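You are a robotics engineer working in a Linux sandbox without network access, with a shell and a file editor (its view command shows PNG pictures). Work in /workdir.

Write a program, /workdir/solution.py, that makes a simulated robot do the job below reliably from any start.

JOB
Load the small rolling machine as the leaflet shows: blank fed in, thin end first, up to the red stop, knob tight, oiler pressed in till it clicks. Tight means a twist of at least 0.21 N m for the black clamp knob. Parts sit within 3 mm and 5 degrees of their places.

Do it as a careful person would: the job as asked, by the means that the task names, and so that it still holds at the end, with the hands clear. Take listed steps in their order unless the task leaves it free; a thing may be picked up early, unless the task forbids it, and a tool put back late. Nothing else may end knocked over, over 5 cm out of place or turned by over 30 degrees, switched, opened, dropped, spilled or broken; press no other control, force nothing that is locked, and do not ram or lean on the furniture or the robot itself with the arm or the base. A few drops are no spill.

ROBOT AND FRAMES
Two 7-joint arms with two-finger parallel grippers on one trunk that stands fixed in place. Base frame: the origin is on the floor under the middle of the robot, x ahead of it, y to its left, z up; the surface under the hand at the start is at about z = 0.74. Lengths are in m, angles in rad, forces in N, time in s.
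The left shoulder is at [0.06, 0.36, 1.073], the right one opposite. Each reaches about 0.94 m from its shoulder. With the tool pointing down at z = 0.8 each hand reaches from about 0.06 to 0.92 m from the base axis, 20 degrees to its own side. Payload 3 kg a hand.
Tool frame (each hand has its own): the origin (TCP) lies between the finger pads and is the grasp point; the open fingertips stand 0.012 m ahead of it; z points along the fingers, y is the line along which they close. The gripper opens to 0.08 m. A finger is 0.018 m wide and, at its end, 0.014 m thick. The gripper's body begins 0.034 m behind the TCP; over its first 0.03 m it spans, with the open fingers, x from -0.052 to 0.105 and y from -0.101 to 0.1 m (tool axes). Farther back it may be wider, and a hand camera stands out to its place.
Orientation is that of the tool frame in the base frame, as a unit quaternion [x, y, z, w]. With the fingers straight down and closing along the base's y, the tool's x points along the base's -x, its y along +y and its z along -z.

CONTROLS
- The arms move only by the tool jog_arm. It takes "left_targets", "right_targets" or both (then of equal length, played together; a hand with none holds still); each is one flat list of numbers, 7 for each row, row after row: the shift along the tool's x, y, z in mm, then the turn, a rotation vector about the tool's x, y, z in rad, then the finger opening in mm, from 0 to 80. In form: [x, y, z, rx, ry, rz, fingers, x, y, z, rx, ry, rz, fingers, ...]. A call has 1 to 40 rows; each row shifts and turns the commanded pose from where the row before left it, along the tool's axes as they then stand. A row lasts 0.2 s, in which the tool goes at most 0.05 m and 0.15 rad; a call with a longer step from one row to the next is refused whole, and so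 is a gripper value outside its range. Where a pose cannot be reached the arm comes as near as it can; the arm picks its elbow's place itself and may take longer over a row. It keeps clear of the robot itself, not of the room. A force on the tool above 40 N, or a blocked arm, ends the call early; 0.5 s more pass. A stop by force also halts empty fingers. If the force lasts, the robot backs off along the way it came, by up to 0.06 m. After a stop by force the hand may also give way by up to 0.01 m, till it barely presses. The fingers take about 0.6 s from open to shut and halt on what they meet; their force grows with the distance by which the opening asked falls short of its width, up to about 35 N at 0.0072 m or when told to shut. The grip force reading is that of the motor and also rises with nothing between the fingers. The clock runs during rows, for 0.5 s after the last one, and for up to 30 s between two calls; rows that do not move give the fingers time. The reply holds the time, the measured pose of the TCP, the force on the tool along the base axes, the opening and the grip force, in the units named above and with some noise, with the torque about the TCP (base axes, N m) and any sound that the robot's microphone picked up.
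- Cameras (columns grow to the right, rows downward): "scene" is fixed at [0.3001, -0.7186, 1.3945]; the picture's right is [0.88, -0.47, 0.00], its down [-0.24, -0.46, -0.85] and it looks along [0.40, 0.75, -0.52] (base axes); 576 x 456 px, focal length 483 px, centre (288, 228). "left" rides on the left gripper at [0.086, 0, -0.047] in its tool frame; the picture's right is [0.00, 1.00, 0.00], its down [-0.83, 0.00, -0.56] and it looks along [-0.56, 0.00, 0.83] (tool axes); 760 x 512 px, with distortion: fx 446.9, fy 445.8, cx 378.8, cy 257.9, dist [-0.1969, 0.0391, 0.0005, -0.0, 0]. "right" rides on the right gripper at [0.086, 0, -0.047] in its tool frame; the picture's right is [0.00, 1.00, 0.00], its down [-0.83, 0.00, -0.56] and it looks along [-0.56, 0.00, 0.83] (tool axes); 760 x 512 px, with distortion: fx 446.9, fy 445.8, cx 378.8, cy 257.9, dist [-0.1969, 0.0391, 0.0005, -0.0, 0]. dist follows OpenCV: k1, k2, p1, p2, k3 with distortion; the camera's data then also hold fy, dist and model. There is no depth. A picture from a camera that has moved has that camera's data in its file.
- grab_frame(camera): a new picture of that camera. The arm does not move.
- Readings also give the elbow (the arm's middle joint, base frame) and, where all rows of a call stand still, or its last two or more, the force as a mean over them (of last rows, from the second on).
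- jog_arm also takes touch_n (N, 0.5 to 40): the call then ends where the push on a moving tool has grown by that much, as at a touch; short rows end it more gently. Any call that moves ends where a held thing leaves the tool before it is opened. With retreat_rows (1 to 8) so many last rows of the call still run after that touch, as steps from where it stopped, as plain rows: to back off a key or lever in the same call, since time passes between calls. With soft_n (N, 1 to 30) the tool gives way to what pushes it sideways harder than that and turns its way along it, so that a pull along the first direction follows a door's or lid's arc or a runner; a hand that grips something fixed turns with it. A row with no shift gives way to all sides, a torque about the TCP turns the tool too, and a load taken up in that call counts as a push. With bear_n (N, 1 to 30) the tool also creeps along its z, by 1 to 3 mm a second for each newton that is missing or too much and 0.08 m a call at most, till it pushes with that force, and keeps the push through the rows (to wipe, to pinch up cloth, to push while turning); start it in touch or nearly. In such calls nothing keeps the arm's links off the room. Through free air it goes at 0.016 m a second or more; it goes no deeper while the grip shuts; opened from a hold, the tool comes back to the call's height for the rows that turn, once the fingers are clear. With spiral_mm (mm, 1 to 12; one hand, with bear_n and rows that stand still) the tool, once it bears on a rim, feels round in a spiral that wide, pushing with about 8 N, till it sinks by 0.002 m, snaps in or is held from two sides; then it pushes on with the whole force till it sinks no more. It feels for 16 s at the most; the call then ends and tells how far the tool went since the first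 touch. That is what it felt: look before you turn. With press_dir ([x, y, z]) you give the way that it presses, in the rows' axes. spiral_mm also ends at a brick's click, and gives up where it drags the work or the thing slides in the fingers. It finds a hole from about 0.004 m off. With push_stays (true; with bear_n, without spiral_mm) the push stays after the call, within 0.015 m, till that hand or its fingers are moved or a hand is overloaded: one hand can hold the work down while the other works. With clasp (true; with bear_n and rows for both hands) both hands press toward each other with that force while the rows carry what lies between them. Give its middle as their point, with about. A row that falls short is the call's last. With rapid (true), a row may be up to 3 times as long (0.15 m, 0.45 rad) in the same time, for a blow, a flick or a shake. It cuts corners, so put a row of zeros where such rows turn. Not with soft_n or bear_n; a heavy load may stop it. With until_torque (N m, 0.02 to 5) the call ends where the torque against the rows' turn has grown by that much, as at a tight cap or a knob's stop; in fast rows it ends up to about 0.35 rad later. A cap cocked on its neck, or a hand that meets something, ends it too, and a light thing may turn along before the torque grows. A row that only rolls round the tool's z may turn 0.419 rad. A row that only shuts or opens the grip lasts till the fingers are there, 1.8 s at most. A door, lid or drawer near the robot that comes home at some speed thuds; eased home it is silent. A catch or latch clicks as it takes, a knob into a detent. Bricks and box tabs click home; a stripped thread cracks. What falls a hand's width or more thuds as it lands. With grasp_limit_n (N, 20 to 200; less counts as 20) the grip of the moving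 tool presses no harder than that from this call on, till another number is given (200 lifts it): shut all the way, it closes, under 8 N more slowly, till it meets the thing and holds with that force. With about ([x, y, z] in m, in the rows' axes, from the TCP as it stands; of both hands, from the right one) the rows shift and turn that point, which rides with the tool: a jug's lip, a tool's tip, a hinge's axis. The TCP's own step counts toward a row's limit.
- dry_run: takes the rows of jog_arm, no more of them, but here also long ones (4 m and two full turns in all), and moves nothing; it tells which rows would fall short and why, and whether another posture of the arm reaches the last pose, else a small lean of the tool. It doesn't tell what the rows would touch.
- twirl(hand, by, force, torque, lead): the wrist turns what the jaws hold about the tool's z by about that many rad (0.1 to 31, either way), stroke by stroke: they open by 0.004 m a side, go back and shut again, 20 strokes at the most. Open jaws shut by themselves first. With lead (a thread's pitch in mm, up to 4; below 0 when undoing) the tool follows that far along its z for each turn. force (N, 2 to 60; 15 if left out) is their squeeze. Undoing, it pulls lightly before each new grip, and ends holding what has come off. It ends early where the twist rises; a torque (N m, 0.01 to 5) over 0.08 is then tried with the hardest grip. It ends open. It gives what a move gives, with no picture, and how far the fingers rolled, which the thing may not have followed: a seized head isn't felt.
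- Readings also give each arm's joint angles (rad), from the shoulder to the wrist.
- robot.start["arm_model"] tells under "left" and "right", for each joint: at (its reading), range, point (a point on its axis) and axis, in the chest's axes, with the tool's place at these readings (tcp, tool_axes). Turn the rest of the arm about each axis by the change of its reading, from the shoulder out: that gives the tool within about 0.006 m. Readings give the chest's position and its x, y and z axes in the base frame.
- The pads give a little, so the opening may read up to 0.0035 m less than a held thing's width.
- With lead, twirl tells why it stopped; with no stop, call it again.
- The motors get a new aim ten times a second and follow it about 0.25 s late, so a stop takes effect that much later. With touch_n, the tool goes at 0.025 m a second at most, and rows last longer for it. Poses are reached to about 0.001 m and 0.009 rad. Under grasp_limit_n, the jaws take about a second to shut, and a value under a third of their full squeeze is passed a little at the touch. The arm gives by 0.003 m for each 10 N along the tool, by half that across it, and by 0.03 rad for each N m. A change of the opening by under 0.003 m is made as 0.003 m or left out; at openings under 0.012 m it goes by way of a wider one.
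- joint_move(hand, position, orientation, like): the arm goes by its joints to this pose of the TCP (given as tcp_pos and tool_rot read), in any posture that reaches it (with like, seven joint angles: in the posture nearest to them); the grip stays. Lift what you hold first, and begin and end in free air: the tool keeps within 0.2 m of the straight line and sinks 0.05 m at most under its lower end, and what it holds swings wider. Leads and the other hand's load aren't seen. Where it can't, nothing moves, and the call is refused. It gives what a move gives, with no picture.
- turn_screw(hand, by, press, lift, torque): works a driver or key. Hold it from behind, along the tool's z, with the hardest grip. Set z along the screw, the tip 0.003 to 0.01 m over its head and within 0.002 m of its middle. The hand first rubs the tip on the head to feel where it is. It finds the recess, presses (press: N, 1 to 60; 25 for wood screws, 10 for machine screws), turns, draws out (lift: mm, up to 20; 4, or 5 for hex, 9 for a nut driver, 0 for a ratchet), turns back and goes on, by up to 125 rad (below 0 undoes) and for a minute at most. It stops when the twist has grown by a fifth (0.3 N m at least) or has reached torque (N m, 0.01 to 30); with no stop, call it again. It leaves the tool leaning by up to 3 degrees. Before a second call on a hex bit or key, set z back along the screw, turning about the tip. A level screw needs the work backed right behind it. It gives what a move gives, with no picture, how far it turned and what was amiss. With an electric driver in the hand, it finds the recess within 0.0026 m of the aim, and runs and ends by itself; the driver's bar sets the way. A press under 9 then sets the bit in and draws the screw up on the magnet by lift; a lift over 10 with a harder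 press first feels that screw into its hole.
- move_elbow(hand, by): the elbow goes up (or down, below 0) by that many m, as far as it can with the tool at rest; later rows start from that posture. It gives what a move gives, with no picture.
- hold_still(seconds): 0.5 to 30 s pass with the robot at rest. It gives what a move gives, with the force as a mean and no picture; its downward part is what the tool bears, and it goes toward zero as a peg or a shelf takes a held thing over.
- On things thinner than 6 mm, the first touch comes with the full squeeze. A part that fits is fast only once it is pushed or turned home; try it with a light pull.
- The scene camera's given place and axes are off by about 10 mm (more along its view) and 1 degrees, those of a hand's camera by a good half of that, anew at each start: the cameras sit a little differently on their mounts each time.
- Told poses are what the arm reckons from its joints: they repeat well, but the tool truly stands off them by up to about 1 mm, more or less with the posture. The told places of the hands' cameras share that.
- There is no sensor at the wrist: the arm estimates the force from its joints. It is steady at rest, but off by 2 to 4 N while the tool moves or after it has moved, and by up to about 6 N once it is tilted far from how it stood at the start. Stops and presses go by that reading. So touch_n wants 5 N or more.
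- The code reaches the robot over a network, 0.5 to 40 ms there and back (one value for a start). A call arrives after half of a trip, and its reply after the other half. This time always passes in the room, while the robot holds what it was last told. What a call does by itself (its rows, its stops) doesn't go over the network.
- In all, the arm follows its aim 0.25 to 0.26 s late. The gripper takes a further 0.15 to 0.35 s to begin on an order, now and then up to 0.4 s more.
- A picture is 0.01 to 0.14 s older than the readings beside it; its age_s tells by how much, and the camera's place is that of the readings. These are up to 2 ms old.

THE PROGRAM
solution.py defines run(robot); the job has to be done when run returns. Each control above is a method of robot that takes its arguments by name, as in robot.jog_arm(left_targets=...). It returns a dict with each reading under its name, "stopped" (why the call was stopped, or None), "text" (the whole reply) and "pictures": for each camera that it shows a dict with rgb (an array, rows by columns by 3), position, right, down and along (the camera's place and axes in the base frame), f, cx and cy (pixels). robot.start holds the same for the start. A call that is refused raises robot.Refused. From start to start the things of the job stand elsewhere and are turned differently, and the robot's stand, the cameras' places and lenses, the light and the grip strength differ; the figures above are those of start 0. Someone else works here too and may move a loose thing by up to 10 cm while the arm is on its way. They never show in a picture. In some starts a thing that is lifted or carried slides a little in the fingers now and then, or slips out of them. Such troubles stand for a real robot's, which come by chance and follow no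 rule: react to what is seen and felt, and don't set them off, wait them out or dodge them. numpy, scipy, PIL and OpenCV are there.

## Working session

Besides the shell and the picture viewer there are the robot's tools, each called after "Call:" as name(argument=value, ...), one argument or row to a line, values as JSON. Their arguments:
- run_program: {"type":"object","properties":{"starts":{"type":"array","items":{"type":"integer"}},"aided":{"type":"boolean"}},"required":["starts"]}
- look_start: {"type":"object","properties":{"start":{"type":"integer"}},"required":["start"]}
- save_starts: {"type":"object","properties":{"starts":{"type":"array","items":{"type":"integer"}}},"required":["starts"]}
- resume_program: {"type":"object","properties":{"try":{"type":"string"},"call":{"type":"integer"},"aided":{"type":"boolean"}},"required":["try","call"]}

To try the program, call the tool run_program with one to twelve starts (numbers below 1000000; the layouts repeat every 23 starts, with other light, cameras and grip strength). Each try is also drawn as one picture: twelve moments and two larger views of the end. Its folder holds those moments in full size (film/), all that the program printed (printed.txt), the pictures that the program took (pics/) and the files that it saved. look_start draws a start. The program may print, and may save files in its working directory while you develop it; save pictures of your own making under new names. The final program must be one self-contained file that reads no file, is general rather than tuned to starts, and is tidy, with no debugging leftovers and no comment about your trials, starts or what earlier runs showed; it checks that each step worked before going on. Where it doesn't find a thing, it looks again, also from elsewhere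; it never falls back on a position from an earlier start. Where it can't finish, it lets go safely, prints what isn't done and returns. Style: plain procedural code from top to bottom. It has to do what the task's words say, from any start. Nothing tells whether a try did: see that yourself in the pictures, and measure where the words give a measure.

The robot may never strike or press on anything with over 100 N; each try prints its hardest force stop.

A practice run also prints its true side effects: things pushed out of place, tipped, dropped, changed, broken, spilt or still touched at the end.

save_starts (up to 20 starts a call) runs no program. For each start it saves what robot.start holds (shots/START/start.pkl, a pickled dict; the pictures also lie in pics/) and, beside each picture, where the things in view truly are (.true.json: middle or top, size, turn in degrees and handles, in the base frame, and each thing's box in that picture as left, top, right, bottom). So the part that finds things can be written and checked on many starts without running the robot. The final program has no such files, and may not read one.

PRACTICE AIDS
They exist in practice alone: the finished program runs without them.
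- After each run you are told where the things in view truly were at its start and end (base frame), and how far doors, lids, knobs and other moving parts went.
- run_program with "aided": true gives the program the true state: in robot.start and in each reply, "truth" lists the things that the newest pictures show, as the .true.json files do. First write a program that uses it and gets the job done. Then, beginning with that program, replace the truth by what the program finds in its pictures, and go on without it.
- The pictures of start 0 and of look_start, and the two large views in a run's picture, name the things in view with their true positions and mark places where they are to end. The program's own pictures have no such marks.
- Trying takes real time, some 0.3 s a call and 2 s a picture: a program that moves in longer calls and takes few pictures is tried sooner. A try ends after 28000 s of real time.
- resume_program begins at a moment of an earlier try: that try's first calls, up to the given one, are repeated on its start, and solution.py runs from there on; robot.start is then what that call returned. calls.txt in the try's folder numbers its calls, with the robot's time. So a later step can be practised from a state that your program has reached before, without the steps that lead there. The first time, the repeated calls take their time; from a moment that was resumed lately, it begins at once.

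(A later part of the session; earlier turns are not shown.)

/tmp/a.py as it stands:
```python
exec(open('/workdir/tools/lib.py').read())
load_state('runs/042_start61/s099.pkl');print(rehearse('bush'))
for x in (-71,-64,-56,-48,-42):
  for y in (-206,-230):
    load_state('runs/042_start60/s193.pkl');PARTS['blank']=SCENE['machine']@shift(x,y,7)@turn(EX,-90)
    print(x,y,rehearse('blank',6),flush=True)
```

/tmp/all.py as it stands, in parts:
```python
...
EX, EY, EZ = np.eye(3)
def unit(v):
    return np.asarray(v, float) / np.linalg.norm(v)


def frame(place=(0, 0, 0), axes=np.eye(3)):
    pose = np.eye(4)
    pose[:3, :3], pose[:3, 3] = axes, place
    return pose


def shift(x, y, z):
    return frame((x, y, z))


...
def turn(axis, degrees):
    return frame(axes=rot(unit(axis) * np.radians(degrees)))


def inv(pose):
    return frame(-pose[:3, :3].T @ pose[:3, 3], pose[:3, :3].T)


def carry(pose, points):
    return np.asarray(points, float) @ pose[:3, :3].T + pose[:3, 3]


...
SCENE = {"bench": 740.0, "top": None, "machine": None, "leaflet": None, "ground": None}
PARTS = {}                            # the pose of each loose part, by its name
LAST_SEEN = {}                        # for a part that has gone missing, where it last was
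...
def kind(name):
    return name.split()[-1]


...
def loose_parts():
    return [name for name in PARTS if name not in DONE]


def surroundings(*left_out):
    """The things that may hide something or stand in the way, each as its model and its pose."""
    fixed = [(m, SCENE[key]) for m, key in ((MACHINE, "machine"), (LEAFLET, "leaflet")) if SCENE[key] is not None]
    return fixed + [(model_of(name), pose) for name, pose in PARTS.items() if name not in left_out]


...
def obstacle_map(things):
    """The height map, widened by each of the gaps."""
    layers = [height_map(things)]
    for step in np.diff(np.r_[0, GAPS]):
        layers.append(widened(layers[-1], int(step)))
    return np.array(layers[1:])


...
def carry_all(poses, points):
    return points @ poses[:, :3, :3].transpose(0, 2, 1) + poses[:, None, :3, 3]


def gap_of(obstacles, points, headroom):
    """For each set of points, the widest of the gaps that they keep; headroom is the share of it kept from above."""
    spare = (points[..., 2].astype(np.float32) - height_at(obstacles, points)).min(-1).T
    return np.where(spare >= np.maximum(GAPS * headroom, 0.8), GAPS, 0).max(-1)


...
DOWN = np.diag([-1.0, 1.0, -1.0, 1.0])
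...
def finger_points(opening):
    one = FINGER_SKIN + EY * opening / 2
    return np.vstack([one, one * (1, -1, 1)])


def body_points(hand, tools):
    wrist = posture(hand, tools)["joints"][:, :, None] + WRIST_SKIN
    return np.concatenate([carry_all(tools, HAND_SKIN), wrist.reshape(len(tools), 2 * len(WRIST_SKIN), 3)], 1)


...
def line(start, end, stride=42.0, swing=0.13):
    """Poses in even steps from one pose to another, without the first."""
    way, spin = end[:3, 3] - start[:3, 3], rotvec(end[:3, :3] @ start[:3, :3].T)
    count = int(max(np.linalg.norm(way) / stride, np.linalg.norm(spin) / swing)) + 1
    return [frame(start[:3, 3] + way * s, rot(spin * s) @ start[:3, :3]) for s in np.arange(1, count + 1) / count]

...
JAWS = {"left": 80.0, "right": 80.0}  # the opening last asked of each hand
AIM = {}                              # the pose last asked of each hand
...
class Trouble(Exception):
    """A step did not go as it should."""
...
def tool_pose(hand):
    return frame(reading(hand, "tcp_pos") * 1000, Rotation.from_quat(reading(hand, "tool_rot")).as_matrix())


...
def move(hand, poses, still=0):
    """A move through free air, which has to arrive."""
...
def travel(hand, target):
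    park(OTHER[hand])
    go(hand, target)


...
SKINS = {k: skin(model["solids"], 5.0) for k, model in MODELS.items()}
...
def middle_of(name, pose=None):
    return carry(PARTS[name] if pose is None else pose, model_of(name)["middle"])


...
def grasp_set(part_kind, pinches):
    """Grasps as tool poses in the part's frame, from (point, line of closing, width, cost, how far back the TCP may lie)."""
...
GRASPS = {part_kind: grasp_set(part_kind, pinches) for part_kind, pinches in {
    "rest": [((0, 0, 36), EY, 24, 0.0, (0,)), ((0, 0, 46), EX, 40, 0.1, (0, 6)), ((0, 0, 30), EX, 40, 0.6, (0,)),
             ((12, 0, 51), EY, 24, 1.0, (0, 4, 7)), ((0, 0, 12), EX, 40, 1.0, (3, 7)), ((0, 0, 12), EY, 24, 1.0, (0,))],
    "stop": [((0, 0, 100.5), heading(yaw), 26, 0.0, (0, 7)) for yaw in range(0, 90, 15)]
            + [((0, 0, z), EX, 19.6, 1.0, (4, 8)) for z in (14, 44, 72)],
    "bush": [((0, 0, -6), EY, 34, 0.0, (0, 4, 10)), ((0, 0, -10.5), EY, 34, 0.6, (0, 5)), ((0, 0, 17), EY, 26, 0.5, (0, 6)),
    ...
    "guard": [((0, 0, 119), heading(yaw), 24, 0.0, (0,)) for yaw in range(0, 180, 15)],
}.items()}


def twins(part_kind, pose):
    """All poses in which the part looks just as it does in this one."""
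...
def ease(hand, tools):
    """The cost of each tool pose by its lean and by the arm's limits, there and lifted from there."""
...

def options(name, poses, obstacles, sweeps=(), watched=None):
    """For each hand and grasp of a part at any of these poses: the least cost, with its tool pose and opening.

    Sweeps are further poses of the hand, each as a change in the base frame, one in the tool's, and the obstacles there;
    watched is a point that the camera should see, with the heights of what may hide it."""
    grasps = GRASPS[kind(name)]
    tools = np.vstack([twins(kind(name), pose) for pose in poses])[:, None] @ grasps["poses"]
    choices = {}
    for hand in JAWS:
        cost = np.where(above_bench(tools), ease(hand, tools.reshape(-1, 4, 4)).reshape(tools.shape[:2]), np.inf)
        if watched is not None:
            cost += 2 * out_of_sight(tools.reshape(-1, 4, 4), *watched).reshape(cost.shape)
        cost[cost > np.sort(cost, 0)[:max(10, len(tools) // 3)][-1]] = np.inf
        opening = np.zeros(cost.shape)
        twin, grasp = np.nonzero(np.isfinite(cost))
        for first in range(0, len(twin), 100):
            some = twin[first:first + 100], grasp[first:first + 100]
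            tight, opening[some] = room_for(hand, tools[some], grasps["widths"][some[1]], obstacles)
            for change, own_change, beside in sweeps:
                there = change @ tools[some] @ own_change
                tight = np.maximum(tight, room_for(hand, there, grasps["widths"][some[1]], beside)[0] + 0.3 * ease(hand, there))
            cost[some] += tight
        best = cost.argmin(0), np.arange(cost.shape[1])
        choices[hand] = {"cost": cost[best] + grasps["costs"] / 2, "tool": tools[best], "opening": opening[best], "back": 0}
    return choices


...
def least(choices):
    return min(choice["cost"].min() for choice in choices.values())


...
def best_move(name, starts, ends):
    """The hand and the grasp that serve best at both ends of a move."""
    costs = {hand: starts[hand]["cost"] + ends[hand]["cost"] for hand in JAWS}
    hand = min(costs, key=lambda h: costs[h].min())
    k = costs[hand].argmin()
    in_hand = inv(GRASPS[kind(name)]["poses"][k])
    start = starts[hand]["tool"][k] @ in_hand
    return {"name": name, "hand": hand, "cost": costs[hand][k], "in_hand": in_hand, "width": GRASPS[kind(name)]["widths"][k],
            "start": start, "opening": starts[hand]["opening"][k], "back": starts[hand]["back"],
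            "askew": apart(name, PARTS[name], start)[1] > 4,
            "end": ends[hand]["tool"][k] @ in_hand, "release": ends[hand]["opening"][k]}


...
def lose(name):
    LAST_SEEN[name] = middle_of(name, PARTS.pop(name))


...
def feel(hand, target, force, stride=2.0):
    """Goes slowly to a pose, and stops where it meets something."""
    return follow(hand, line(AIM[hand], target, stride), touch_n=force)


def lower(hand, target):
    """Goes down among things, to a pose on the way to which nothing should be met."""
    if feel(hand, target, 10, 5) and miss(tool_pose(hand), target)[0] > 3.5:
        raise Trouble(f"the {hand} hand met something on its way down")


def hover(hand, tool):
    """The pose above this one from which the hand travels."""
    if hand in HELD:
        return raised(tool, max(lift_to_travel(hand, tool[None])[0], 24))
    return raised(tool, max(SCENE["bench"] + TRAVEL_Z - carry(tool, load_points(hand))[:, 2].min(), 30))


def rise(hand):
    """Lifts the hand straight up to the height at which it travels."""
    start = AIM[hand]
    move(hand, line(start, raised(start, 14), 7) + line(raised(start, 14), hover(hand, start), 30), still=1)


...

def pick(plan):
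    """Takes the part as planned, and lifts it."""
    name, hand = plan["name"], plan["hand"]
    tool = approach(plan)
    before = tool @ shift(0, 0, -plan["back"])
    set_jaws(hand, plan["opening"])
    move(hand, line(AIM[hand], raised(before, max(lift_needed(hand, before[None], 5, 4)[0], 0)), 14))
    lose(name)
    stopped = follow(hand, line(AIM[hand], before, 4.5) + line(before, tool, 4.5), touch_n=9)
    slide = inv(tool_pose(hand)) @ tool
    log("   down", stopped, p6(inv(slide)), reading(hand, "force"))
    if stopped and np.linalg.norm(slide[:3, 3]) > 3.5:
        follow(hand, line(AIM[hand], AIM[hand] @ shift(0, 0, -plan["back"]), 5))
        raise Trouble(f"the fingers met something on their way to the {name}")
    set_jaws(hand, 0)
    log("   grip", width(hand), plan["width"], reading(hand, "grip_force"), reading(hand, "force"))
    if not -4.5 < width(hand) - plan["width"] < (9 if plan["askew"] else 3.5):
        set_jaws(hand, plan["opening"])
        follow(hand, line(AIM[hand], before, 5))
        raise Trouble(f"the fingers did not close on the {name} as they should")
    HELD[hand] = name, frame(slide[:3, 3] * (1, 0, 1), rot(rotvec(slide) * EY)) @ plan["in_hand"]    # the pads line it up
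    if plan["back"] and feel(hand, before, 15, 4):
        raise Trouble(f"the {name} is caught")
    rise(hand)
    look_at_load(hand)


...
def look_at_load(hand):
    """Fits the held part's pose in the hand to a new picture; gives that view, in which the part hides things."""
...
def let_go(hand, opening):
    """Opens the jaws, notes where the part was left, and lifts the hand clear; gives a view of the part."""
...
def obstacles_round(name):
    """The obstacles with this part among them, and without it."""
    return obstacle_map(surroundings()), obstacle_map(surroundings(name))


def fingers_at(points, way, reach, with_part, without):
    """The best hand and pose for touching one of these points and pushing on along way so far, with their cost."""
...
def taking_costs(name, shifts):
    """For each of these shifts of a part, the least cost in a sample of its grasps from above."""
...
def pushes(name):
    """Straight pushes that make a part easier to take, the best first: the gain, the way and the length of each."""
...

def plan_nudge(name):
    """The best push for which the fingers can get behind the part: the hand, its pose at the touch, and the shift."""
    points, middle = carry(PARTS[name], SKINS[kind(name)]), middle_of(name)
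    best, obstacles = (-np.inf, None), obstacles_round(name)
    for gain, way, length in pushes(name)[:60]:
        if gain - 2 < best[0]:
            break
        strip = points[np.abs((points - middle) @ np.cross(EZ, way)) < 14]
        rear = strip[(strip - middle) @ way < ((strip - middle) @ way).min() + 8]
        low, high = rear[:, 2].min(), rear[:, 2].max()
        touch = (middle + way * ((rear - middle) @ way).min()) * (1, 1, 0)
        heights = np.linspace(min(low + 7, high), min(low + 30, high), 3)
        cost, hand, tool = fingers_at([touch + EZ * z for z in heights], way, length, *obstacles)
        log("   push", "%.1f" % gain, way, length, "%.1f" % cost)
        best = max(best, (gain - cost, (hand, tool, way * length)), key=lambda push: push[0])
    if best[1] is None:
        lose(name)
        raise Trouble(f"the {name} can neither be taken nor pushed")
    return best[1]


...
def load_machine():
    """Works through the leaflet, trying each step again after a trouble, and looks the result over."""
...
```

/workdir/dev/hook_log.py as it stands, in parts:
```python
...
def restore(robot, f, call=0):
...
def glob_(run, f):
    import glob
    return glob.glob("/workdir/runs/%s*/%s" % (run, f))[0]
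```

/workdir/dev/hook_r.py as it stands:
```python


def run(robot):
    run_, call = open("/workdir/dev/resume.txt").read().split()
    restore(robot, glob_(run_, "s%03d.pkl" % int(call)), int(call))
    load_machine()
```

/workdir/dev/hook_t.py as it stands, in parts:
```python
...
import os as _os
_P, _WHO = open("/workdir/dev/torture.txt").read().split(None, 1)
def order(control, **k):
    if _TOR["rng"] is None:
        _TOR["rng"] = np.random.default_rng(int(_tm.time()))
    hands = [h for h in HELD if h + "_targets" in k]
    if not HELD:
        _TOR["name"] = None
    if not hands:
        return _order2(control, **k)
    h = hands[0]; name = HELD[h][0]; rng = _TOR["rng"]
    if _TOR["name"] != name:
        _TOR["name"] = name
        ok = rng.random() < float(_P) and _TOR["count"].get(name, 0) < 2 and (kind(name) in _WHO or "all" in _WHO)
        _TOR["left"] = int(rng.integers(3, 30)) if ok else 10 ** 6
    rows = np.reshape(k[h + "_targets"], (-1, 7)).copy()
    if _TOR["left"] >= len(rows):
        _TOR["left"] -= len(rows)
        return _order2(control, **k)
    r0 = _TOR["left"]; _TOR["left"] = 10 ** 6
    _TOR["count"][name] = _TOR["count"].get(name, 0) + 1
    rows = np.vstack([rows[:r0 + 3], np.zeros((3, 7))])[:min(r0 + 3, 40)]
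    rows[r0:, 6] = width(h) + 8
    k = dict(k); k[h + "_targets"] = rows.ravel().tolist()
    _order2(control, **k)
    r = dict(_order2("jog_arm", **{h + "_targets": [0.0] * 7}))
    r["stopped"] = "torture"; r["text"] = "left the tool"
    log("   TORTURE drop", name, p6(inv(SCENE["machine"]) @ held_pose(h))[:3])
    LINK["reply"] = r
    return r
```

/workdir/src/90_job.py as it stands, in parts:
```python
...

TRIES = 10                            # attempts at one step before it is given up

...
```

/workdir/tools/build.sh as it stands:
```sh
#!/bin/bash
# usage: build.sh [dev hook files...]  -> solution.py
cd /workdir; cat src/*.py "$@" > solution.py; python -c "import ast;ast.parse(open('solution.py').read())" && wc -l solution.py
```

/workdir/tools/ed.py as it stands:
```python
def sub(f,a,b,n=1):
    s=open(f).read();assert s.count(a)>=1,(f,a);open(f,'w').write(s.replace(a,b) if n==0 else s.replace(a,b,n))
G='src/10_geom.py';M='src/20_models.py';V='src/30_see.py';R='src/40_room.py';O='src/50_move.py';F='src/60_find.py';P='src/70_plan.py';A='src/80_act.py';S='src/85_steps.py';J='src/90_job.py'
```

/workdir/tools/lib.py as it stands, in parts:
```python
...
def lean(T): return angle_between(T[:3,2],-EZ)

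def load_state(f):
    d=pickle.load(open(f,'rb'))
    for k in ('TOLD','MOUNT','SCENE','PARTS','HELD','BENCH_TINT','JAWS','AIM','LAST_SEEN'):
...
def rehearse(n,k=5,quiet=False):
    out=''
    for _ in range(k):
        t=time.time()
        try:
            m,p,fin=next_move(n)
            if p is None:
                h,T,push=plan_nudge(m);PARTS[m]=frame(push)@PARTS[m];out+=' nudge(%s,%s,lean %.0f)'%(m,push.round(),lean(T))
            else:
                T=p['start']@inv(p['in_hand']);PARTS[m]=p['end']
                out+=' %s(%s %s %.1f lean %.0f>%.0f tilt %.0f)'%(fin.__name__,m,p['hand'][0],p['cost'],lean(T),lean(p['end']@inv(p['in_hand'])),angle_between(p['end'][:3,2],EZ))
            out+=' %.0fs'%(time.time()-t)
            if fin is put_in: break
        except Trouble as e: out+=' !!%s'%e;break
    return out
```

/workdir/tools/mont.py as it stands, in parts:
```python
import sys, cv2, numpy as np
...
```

```bash
cd /workdir && timeout 570 python /tmp/a.py
```

```text
 put_in(bush r 11.4 lean 20>10 tilt 90) 9s
-71 -206  set_down(guard r 9.6 lean 0>0 tilt 0) 6s nudge(blank,[ 6. -8.  0.],lean 0) 9s nudge(blank,[ 6. -8.  0.],lean 0) 10s nudge(blank,[ 5. -9.  0.],lean 0) 11s nudge(blank,[ 6. -8.  0.],lean 10) 12s nudge(blank,[ 5. -9.  0.],lean 10) 11s
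-71 -230  set_down(guard r 9.6 lean 0>0 tilt 0) 8s nudge(blank,[ 28. -48.   0.],lean 5) 7s put_in(blank r 6.4 lean 0>0 tilt 90) 4s
-64 -206  set_down(guard r 9.6 lean 0>0 tilt 0) 7s nudge(blank,[ 6. -8.  0.],lean 5) 11s nudge(blank,[ 6. -8.  0.],lean 0) 11s nudge(blank,[ 5. -9.  0.],lean 0) 11s nudge(blank,[ 5. -9.  0.],lean 10) 10s !!the blank can neither be taken nor pushed
-64 -230  set_down(guard r 9.6 lean 0>0 tilt 0) 7s nudge(blank,[ 18. -30.   0.],lean 10) 6s set_down(blank r 21.0 lean 10>10 tilt 90) 6s put_in(blank r 6.1 lean 0>10 tilt 90) 4s
-56 -206  set_down(guard r 9.6 lean 0>0 tilt 0) 7s nudge(blank,[ 0. 10.  0.],lean 0) 11s nudge(blank,[3. 9. 0.],lean 0) 11s nudge(blank,[3. 9. 0.],lean 0) 11s nudge(blank,[9. 5. 0.],lean 5) 10s !!the blank can neither be taken nor pushed
-56 -230  set_down(guard r 9.6 lean 0>0 tilt 0) 7s nudge(blank,[-2. 10.  0.],lean 0) 10s nudge(blank,[-2. 10.  0.],lean 0) 9s nudge(blank,[-2. 10.  0.],lean 0) 9s nudge(blank,[ 0. 10.  0.],lean 20) 9s nudge(blank,[ 0. 10.  0.],lean 20) 9s
-48 -206  set_down(guard r 9.6 lean 0>0 tilt 0) 7s nudge(blank,[-2. 10.  0.],lean 0) 10s nudge(blank,[ 0. 10.  0.],lean 0) 10s nudge(blank,[3. 9. 0.],lean 0) 10s nudge(blank,[ 3. -9.  0.],lean 10) 9s nudge(blank,[ 2. 10.  0.],lean 0) 10s
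-48 -230  set_down(guard r 9.6 lean 0>0 tilt 0) 7s nudge(blank,[-2. 10.  0.],lean 0) 10s nudge(blank,[-2. 10.  0.],lean 0) 10s nudge(blank,[-2. 10.  0.],lean 0) 10s nudge(blank,[ 0. 10.  0.],lean 20) 9s nudge(blank,[ 0. 10.  0.],lean 20) 11s
-42 -206  set_down(guard r 9.6 lean 0>0 tilt 0) 7s nudge(blank,[-2. 10.  0.],lean 0) 11s nudge(blank,[3. 9. 0.],lean 10) 10s nudge(blank,[ 0. 10.  0.],lean 0) 9s !!the blank can neither be taken nor pushed
-42 -230  set_down(guard r 9.6 lean 0>0 tilt 0) 6s nudge(blank,[-2. 10.  0.],lean 0) 10s nudge(blank,[-2. 10.  0.],lean 0) 11s nudge(blank,[-2. 10.  0.],lean 0) 10s nudge(blank,[ 0. 10.  0.],lean 20) 11s nudge(blank,[ 0. 10.  0.],lean 20) 10s
```

```bash
cd /workdir && cat > /tmp/b.py <<'EOF'
exec(open('/workdir/tools/lib.py').read())
load_state('runs/042_start60/s193.pkl');PARTS['blank']=SCENE['machine']@shift(-56,-206,7)@turn(EX,-90)
print(rehearse('blank',1),{k:carry(inv(SCENE['machine']),middle_of(k)).round() for k in loose_parts()})
ys=np.arange(-160,50,10);print(dict(zip(ys.tolist(),taking_costs('blank',[EY*y for y in ys]).round(1).tolist())))
def log(*a): print(*a)
try: plan_nudge('blank')
except Trouble as e: print(e)
PARTS['blank']=SCENE['machine']@shift(-56,-180,7)@turn(EX,-90)
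ob=obstacle_map(surroundings())
for y in range(-170,-130,5):
  for yaw in (90,-90):
    T=(SCENE['machine']@shift(-56,y,15)@turn(EZ,yaw)@DOWN)[None]
    print(y,yaw,ease('right',T),gap_of(ob,body_points('right',T),0.7),gap_of(ob,carry_all(T,finger_points(22)),0))
EOF
python /tmp/b.py | head -120
```

```text
 set_down(guard r 9.6 lean 0>0 tilt 0) 7s {'pusher': array([-226.,   59.,   34.]), 'oiler': array([-225.,  -43.,   12.]), 'knob': array([  36., -420.,   12.]), 'guard': array([-125., -459.,   63.]), 'blank': array([ -56., -206.,    7.])}
{-160: 7.7, -150: inf, -140: inf, -130: inf, -120: inf, -110: inf, -100: inf, -90: inf, -80: inf, -70: inf, -60: inf, -50: inf, -40: inf, -30: inf, -20: inf, -10: inf, 0: inf, 10: inf, 20: inf, 30: inf, 40: inf}
   push 19.0 [ 0.17 -0.98  0.  ] 55 inf
   push 2.2 [-0.34 -0.94  0.  ] 35 inf
   push 2.2 [-0.64 -0.77  0.  ] 20 inf
   push 2.1 [-0.5  -0.87  0.  ] 20 inf
   push 2.1 [-0.77 -0.64  0.  ] 20 inf
   push 2.1 [-0.87 -0.5   0.  ] 20 inf
   push 2.1 [-0.5  -0.87  0.  ] 35 inf
   push 2.0 [-0.94 -0.34  0.  ] 20 inf
   push 2.0 [-0.17 -0.98  0.  ] 35 inf
   push 1.9 [-0.98 -0.17  0.  ] 20 inf
   push 1.9 [-0.34 -0.94  0.  ] 20 inf
   push 1.9 [-0.98 -0.17  0.  ] 10 inf
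   push 1.8 [-0.94 -0.34  0.  ] 10 inf
   push 1.8 [-0.87 -0.5   0.  ] 10 inf
   push 1.8 [-1.  0.  0.] 10 inf
   push 1.8 [-0.17 -0.98  0.  ] 55 inf
   push 1.8 [-0.98  0.17  0.  ] 10 inf
   push 1.7 [-0.77 -0.64  0.  ] 10 inf
   push 1.7 [-0.98  0.17  0.  ] 20 inf
   push 1.6 [-0.94  0.34  0.  ] 10 inf
   push 1.6 [-0.64 -0.77  0.  ] 10 inf
   push 1.6 [-0.94  0.34  0.  ] 20 inf
   push 1.5 [-0.34 -0.94  0.  ] 55 inf
   push 1.5 [-0.87  0.5   0.  ] 20 inf
   push 1.5 [-0.87  0.5   0.  ] 10 inf
   push 1.4 [-0.5  -0.87  0.  ] 10 inf
   push 1.4 [-0.77  0.64  0.  ] 20 inf
   push 1.3 [-0.17 -0.98  0.  ] 20 inf
   push 1.3 [-0.77  0.64  0.  ] 10 inf
   push 1.3 [-0.64  0.77  0.  ] 20 inf
   push 1.1 [-0.34 -0.94  0.  ] 10 inf
   push 1.0 [-0.64  0.77  0.  ] 10 inf
   push 1.0 [-0.5   0.87  0.  ] 20 inf
   push 0.8 [-0. -1.  0.] 35 inf
   push 0.8 [-0.5   0.87  0.  ] 10 inf
   push 0.7 [-0.17 -0.98  0.  ] 10 inf
   push 0.7 [-0. -1.  0.] 55 inf
   push 0.6 [-0.5   0.87  0.  ] 35 inf
   push 0.5 [-0.34  0.94  0.  ] 20 inf
   push 0.5 [-0. -1.  0.] 20 inf
   push 0.4 [-0.34  0.94  0.  ] 10 inf
   push 0.3 [-0.34  0.94  0.  ] 35 inf
   push 0.3 [-0. -1.  0.] 10 inf
   push -0.1 [-0.17  0.98  0.  ] 10 10.2
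   push -0.2 [-0.17  0.98  0.  ] 20 inf
   push -0.3 [ 0.17 -0.98  0.  ] 10 inf
   push -0.6 [-0.17  0.98  0.  ] 35 inf
   push -0.7 [ 0.17 -0.98  0.  ] 20 inf
   push -0.7 [0. 1. 0.] 10 3.7
   push -1.0 [ 0.34 -0.94  0.  ] 10 inf
   push -1.2 [ 0.17 -0.98  0.  ] 35 inf
   push -1.3 [0.17 0.98 0.  ] 10 inf
   push -1.3 [0. 1. 0.] 20 3.8
   push -1.6 [ 0.5  -0.87  0.  ] 10 inf
   push -2.0 [0.34 0.94 0.  ] 10 inf
   push -2.0 [ 0.34 -0.94  0.  ] 20 inf
   push -2.3 [ 0.64 -0.77  0.  ] 10 2.2
-170 90 [0.01] [0] [0]
-170 -90 [inf] [0] [0]
-165 90 [0.01] [0] [0]
-165 -90 [inf] [0] [0]
-160 90 [0.01] [1] [0]
-160 -90 [inf] [2] [0]
-155 90 [0.01] [5] [0]
-155 -90 [inf] [5] [0]
-150 90 [0.01] [8] [0]
-150 -90 [inf] [8] [0]
-145 90 [0.02] [5] [0]
-145 -90 [inf] [8] [0]
-140 90 [0.02] [2] [0]
-140 -90 [inf] [3] [0]
-135 90 [0.02] [0] [0]
-135 -90 [inf] [0] [0]
```

```bash
cd /workdir && cat > /tmp/e.py <<'EOF'
exec(open('tools/ed.py').read())
sub(P,'''}.items()}

''','''}.items()}
DRAGS = grasp_set("blank", [((0, 0, z), EY, 14, 0.0, (3, 7, 10)) for z in range(-138, 121, 16)])    # too far out to lift it by

''')
sub(P,'def options(name, poses, obstacles, sweeps=(), watched=None):','def options(name, poses, obstacles, sweeps=(), watched=None, grasps=None):')
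sub(P,'''    grasps = GRASPS[kind(name)]
    tools = np.vstack([twins''','''    grasps = grasps or GRASPS[kind(name)]
    tools = np.vstack([twins''')
sub(P,'''        choices[hand] = {"cost": cost[best] + grasps["costs"] / 2, "tool": tools[best], "opening": opening[best], "back": 0}
''','''        choices[hand] = {**grasps, "cost": cost[best] + grasps["costs"] / 2, "tool": tools[best], "opening": opening[best], "back": 0}
''')
sub(P,'''    in_hand = inv(GRASPS[kind(name)]["poses"][k])''','''    in_hand = inv(starts[hand]["poses"][k])''')
sub(P,'''"width": GRASPS[kind(name)]["widths"][k]''','''"width": starts[hand]["widths"][k]''')
sub(A,'''def pick(plan):
    """Takes the part as planned, and lifts it."""
''','''def grip(plan):
    """Closes the fingers on the part as planned; gives the tool pose from which they went in."""
''')
sub(A,'''    if plan["back"] and feel(hand, before, 15, 4):
        raise Trouble(f"the {name} is caught")
    rise(hand)
    look_at_load(hand)
''','''    return before


def pick(plan):
    hand, before = plan["hand"], grip(plan)
    if plan["back"] and feel(hand, before, 15, 4):
        raise Trouble(f"the {plan['name']} is caught")
    rise(hand)
    look_at_load(hand)
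''')
s=open(A).read();i=s.index('def plan_nudge')
open(A,'w').write(s[:i]+'''def plan_push(name, way, length, with_part, without):
    """How the shut fingers can get behind a part and push it so far."""
    points, middle = carry(PARTS[name], SKINS[kind(name)]), middle_of(name)
    strip = points[np.abs((points - middle) @ np.cross(EZ, way)) < 14]
    rear = strip[(strip - middle) @ way < ((strip - middle) @ way).min() + 8]
    low, high = rear[:, 2].min(), rear[:, 2].max()
    touch = (middle + way * ((rear - middle) @ way).min()) * (1, 1, 0)
    heights = np.linspace(min(low + 7, high), min(low + 30, high), 3)
    cost, hand, tool = fingers_at([touch + EZ * z for z in heights], way, length, with_part, without)
    return {"name": name, "hand": hand, "cost": cost, "tool": tool, "shift": way * length, "act": push}


def plan_drag(name, way, length, with_part, without):
    """How the blank can be pinched, wherever there is room along it, and dragged so far."""
    sweeps = [(frame(way * length * share), np.eye(4), without) for share in (0.25, 0.5, 0.75, 1)]
    choices = options(name, [PARTS[name]], with_part, sweeps, grasps=DRAGS)
    return {**best_move(name, choices, choices), "cost": least(choices), "shift": way * length, "act": drag}


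def plan_nudge(name):
    """The best of the pushes for which there is room for the hand."""
    best, best_worth, obstacles = None, -np.inf, obstacles_round(name)
    for number, (gain, way, length) in enumerate(pushes(name)[:60]):
        if gain - 2 < best_worth:
            break
        for planner in [plan_push] + [plan_drag] * (name == "blank" and number < 12):
            plan = planner(name, way, length, *obstacles)
            log("   push", planner.__name__, "%.1f" % gain, way, length, "%.1f" % plan["cost"])
            if gain - plan["cost"] > best_worth:
                best, best_worth = plan, gain - plan["cost"]
    if best is None:
        lose(name)
        raise Trouble(f"the {name} can neither be taken nor pushed")
    return best


def push(plan):
    hand, name, tool, way = plan["hand"], plan["name"], plan["tool"], unit(plan["shift"])
    behind = frame(-8 * way) @ tool
    JAWS[hand] = 0.0
    travel(hand, hover(hand, behind))
    lose(name)
    lower(hand, behind)
    feel(hand, frame(plan["shift"]) @ tool, 12, 4)
    LAST_SEEN[name] += tool_pose(hand)[:3, 3] - tool[:3, 3]
    move(hand, line(AIM[hand], frame(-6 * way) @ tool_pose(hand), 3))
    rise(hand)


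def drag(plan):
    grip(plan)
    feel(plan["hand"], frame(plan["shift"] + 1.5 * EZ) @ AIM[plan["hand"]], 12, 4)
    let_go(plan["hand"], plan["opening"])
    lose(plan["name"])


def nudge(name):
    """Moves a part that cannot be taken over the bench into more room, to be looked for there."""
    plan = plan_nudge(name)
    plan["act"](plan)
''')
sub('tools/lib.py',"h,T,push=plan_nudge(m);PARTS[m]=frame(push)@PARTS[m];out+=' nudge(%s,%s,lean %.0f)'%(m,push.round(),lean(T))","q=plan_nudge(m);PARTS[m]=frame(q['shift'])@PARTS[m];out+=' %s(%s,%s,%.1f)'%(q['act'].__name__,m,q['shift'].round(),q['cost'])")
EOF
python /tmp/e.py; timeout 570 python /tmp/a.py
```

```text
 put_in(bush r 11.4 lean 20>10 tilt 90) 9s
-71 -206  set_down(guard r 9.6 lean 0>0 tilt 0) 7s push(blank,[ 6. -8.  0.],2.5) 19s push(blank,[ 6. -8.  0.],1.8) 19s drag(blank,[-8. -6.  0.],3.7) 18s push(blank,[ 18. -30.   0.],2.8) 8s set_down(blank r 19.2 lean 0>0 tilt 90) 6s
-71 -230  set_down(guard r 9.6 lean 0>0 tilt 0) 7s push(blank,[ 28. -48.   0.],2.8) 9s put_in(blank r 6.4 lean 0>0 tilt 90) 4s
-64 -206  set_down(guard r 9.6 lean 0>0 tilt 0) 8s push(blank,[ 6. -8.  0.],2.1) 21s drag(blank,[-9. -5.  0.],3.6) 19s push(blank,[ 6. -8.  0.],2.2) 20s drag(blank,[ 12. -33.   0.],4.2) 10s set_down(blank r 19.2 lean 0>0 tilt 90) 6s
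-64 -230  set_down(guard r 9.6 lean 0>0 tilt 0) 7s drag(blank,[ 19. -52.   0.],5.5) 10s put_in(blank r 6.4 lean 0>0 tilt 90) 4s
-56 -206  set_down(guard r 9.6 lean 0>0 tilt 0) 7s drag(blank,[-15. -13.   0.],3.7) 20s push(blank,[ 28. -48.   0.],2.9) 8s set_down(blank r 15.1 lean 10>10 tilt 90) 6s put_in(blank r 4.8 lean 0>10 tilt 90) 4s
-56 -230  set_down(guard r 9.6 lean 0>0 tilt 0) 7s drag(blank,[ 10. -54.   0.],7.1) 9s put_in(blank r 6.4 lean 0>0 tilt 90) 4s
-48 -206  set_down(guard r 9.6 lean 0>0 tilt 0) 7s drag(blank,[ -0. -55.   0.],6.9) 8s set_down(blank r 20.1 lean 0>0 tilt 90) 7s put_in(blank r 4.8 lean 0>10 tilt 90) 4s
-48 -230  set_down(guard r 9.6 lean 0>0 tilt 0) 7s drag(blank,[ -0. -55.   0.],4.9) 9s put_in(blank r 6.4 lean 0>0 tilt 90) 4s
-42 -206  set_down(guard r 9.6 lean 0>0 tilt 0) 7s drag(blank,[ -0. -55.   0.],6.5) 7s set_down(blank r 16.0 lean 10>10 tilt 90) 7s put_in(blank r 4.8 lean 0>10 tilt 90) 4s
-42 -230  set_down(guard r 9.6 lean 0>0 tilt 0) 7s drag(blank,[ -0. -55.   0.],4.4) 9s put_in(blank r 5.7 lean 0>0 tilt 90) 4s
```

```bash
cd /workdir && python - <<'EOF'
import glob,re
seen=set()
for f in sorted(glob.glob('runs/0*/log.txt')):
    L=open(f).read().split('\n');g=None
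    for i,l in enumerate(L):
        if ' grip ' in l: g=l.split()[:2]
        if 'slipped out' in l and g:
            key=(f.split('start')[1],l.split()[1])
            if key in seen: continue
            seen.add(key)
            print(f[5:17],l.split()[4:6],'dt %.1f'%(float(l.split()[0])-float(g[0])),'calls',int(l.split()[1][1:])-int(g[1][1:]),re.findall(r'row \d+',L[i-1]))
EOF
```

```text
023_start6/l ['knob', 'has'] dt 23.8 calls 13 ['row 5']
025_start14/ ['front', 'rest'] dt 2.2 calls 1 ['row 9']
025_start17/ ['bush', 'has'] dt 1.8 calls 1 ['row 7']
027_start14/ ['stop', 'has'] dt 10.0 calls 5 ['row 14']
027_start17/ ['stop', 'has'] dt 4.4 calls 2 ['row 7']
028_start17/ ['stop', 'has'] dt 1.8 calls 1 ['row 7']
028_start17/ ['stop', 'has'] dt 5.9 calls 2 ['row 15']
028_start17/ ['pusher', 'has'] dt 43.5 calls 30 ['row 10']
030_start24/ ['rear', 'rest'] dt 4.1 calls 3 ['row 5']
030_start24/ ['pusher', 'has'] dt 3.7 calls 3 ['row 6']
030_start24/ ['pusher', 'has'] dt 1.8 calls 1 ['row 6']
030_start33/ ['rear', 'rest'] dt 3.7 calls 3 ['row 6']
042_start60/ ['blank', 'has'] dt 4.3 calls 3 ['row 5']
```

```bash
cd /workdir && cat > /tmp/e.py <<'EOF'
exec(open('tools/ed.py').read())
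sub('dev/hook_t.py','_P, _WHO = open("/workdir/dev/torture.txt").read().split(None, 1)','_P, _COUNT, _WHO = open("/workdir/dev/torture.txt").read().split(None, 2)\nTRIES = 15 + int(_COUNT) * (int(_COUNT) > 2)')
sub('dev/hook_t.py','_TOR["count"].get(name, 0) < 2','_TOR["count"].get(name, 0) < int(_COUNT)')
sub('dev/hook_t.py','rng.integers(3, 30)','rng.integers(5, 26)')
sub(J,'TRIES = 10 ','TRIES = 15 ')
open('dev/hook_r.py','w').write('''

def run(robot):
    run_, call, *last = open("/workdir/dev/resume.txt").read().split(None, 2)
    restore(robot, glob_(run_, "s%03d.pkl" % int(call)), int(call))
    global mark_
    mark0 = mark_
    def mark_(what):
        mark0(what)
        if last and what == last[0].strip():
            raise KeyboardInterrupt
    try:
        load_machine()
    except KeyboardInterrupt:
        print("reached", last)
''')
EOF
python /tmp/e.py; echo "1.0 6 blank" > dev/torture.txt; echo "042_start60 182 pusher" > dev/resume.txt; tools/build.sh dev/hook_log.py dev/hook_r.py dev/hook_t.py; cat tools/lg
```

```text
2516 solution.py
#!/bin/bash
# lg RUN[_startS] [from-pattern] [width]
f=$(ls -d /workdir/runs/$1* | head -1)/log.txt
grep -v "TOUCH \[\]\|\[view" $f | sed 's/  */ /g; s/\[ /[/g; s/ \]/]/g; s/stopped in row [0-9]* ([a-z]* hand): the force on the tool changed by as much as was asked[^[]*/TOUCH /' | awk -v p="$2" 'p==""||index($0,p){f=1} f' | cut -c1-${3:-170}
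```

Call:
resume_program(
  try="042_start60",
  call=182,
  aided=true,
)

```text
start 60: the program ran to its end; ended at 707 s after 118 calls; force stops 0; side effects: none; picture: runs/048_start60/film.png
truly, at the start (base frame, m): green vee rest middle [0.545, 0.212, 0.769], turned 5.0 degrees; green vee rest middle [0.6, -0.194, 0.769], turned -106.0 degrees; red depth stop middle [0.642, 0.217, 0.796], turned -84.0 degrees; bronze guide bush middle [0.73, -0.04, 0.755], turned -116.0 degrees; short steel blank middle [0.685, -0.17, 0.766], turned -90.0 degrees; blue pusher block middle [0.56, 0.11, 0.774], turned 50.0 degrees; clear die guard middle [0.824, -0.159, 0.803], turned 78.0 degrees; black clamp knob middle [0.822, -0.37, 0.752], turned 175.0 degrees; brass drip oiler middle [0.56, 0.007, 0.752], turned 65.0 degrees
truly, at the end (base frame, m): green vee rest middle [0.785, -0.147, 0.785], turned 90.0 degrees; green vee rest middle [0.785, -0.051, 0.785], turned -90.0 degrees; red depth stop middle [0.785, 0.139, 0.812], turned 0.0 degrees; bronze guide bush middle [0.785, 0.037, 0.81], turned -90.0 degrees; short steel blank middle [0.785, -0.023, 0.81], turned -90.0 degrees; blue pusher block middle [0.56, 0.11, 0.774], turned 50.0 degrees; clear die guard middle [0.662, -0.409, 0.803], turned 60.0 degrees; black clamp knob middle [0.822, -0.37, 0.752], turned 175.0 degrees; brass drip oiler middle [0.56, 0.007, 0.752], turned 65.0 degrees; leaflet middle [1.058, -0.151, 0.873], turned -88.0 degrees
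blank: the blank has slipped out of the fingers
blank: the blank has slipped out of the fingers
blank: the blank has slipped out of the fingers
reached ['pusher\n']
```

```bash
cd /workdir && tools/lg 048_start60 "" 190 | grep -v " push plan\|review\|machine \|  off "
```

```text
 385.1 #182 ===== blank call 182
 385.1 #182 plan blank via None blank right direct 5.2 detour inf
 394.0 #184 again blank 0.77 [684.89 -167.7 765.32 0. 127.28 127.28] [1.55 0.]
 396.6 #186 again blank 0.97 [684.92 -167.81 765.42 0.01 -127.28 -127.27] [0.15 0.01]
 400.6 #189 down None [-0.31 0.53 0.43 0.16 -0. 0.] [0.2 -0.2 -0.4]
 401.9 #190 grip 13.700000000000001 14 37.5 [0.1 -0.3 -0.3]
 403.9 #192 in hand blank 0.99 0.98 [-0. -0.01 -0.26 0. -0. 0.07] [-2.55 -0.02 -0.33 0. -0.03 0.07]
 406.7 #193 ~ jog_arm heard: thud | stopped in row 5 (right hand): the held thing left the tool; the commanded pose is now the measured one ['heard']
 406.7 #193 TROUBLE the blank has slipped out of the fingers
 406.7 #193 ===== blank call 193
 422.4 #202 find blank 0.58 444 [741.33 -176.45 748.37 90. 0.09 0.09]
 422.4 #202 chain 1 1
 422.4 #202 plan blank via None guard None direct inf detour 9.6
 457.4 #204 again guard 0.69 [660.33 -407.71 739.78 0.22 0.18 -150.03] [0.32 0.02]
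 461.4 #207 down None [0.37 -0.64 -0.62 -0.09 0.04 0.09] [-0.5 0.2 -1.1]
 463.2 #208 grip 23.0 24 38.5 [-0.9 0.7 1.5]
 465.0 #210 in hand guard 0.70 0.70 [0.09 0. -0.03 -0.04 0.02 -0.13] [0.07 -0.01 -0.03 -0.03 0.06 -0.14]
 469.2 #212 in hand guard 0.66 0.66 [0.01 0.08 -0.01 -0.04 0.01 -0.02] [-0.01 0.07 -0. -0.03 0.04 -0.02]
 469.2 #212 off [24.67 0.41]
 473.1 #216 in hand guard 0.67 0.67 [-0.05 -0.01 0.04 -0.01 0.02 -0.02] [-0.07 -0.03 0.05 -0. 0.06 -0.04]
 473.1 #216 off [0.38 0.21]
 481.5 #222 again guard 0.67 [662.17 -408.02 739.66 0.11 -0.06 -30.14] [0.19 0.02]
 497.1 #224 again blank 0.51 [741.11 -175. 748.32 90. 0.16 0.16] [1.47 0.09]
 499.7 #226 again blank 0.34 [741.06 -175.37 748.31 90. 0.12 0.12] [0.38 0.06]
 503.9 #229 down None [0.27 0.32 -0.31 0.23 0.11 -0.06] [0.9 0.1 -0.6]
 505.2 #230 grip 13.299999999999999 14 37.8 [1. -0.2 -0.7]
 529.0 #244 find blank 0.63 537 [741.88 -211.08 747.29 0.25 -127.17 -127.17]
 529.0 #244 chain 1 4
 529.0 #244 plan blank via None blank None direct inf detour 17.8
 564.7 #246 again blank 0.75 [741.31 -209.19 747.1 0.26 -127.16 -127.16] [1.99 0.01]
 567.3 #248 again blank 0.31 [741.21 -209.17 747.06 0.2 -127.19 -127.19] [0.11 0.05]
 571.9 #251 down None [0.21 -0.02 0.68 -0.08 -0.02 -0.23] [0.2 -0.7 -1.1]
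 573.3 #252 grip 13.700000000000001 14 37.8 [0.6 -0.7 -0.9]
 575.5 #254 in hand blank 0.72 0.74 [-0.08 -0.01 0.45 -0. -0. 0.05] [-2.35 -0.01 0.38 -0.01 0.12 0.06]
 579.4 #256 in hand blank 0.59 0.59 [-0.09 -0.05 0.54 -0.02 -0. 0.17] [-2.39 -0.06 1.06 -0.01 0.59 0.16]
 579.4 #256 off [23.03 0.46]
 584.8 #260 TORTURE drop blank [42.6 -531.63 18.97]
 584.8 #260 TROUBLE the blank has slipped out of the fingers
 584.8 #260 ===== blank call 260
 601.3 #269 find blank 0.67 514 [828.57 -483.33 748.19 29.83 -110.23 -110.22]
 601.3 #269 plan blank via None blank right direct 5.6 detour inf
 633.4 #271 again blank 0.74 [829.25 -483.13 748.19 29.7 -110.32 -110.31] [0.71 0.15]
 636.0 #273 again blank 0.56 [829.11 -483.32 748.23 29.75 -110.29 -110.28] [0.24 0.05]
 639.8 #276 down None [-0.64 -0.43 0.13 -0.1 0.05 -0.07] [0.9 -0.5 -0.4]
 641.4 #277 grip 13.700000000000001 14 37.6 [0.4 -0.3 -0.3]
 643.4 #279 in hand blank 0.84 0.85 [-0. -0.07 1.89 -0.01 -0.01 0.09] [-2.64 -0.05 2.62 -0. 0.54 0.08]
 649.2 #281 TORTURE drop blank [0.56 -191.46 117.36]
 649.2 #281 TROUBLE the blank has slipped out of the fingers
 649.2 #281 ===== blank call 281
 663.4 #289 find blank 0.71 712 [784.74 -143.87 809.62 -89.95 -0.07 0.08]
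 663.4 #289 ===== finish blank call 289
 687.1 #291 watch blank 0.67 [-0.53 0.03 -122.73 0.05 -0.1 0.01]
 700.9 #295 blank pushed None [-0.61 -6.27 0.93] [1.1 -1.1 -0.9]
 702.0 #296 blank home [-0.11 -0.37 1.13] [0.8 -1.7 -0.5]
 706.8 #300 watch blank 0.73 [-0.19 0.42 -0.87 0. -0.01 0.]
 706.8 #300 ===== pusher call 300
```

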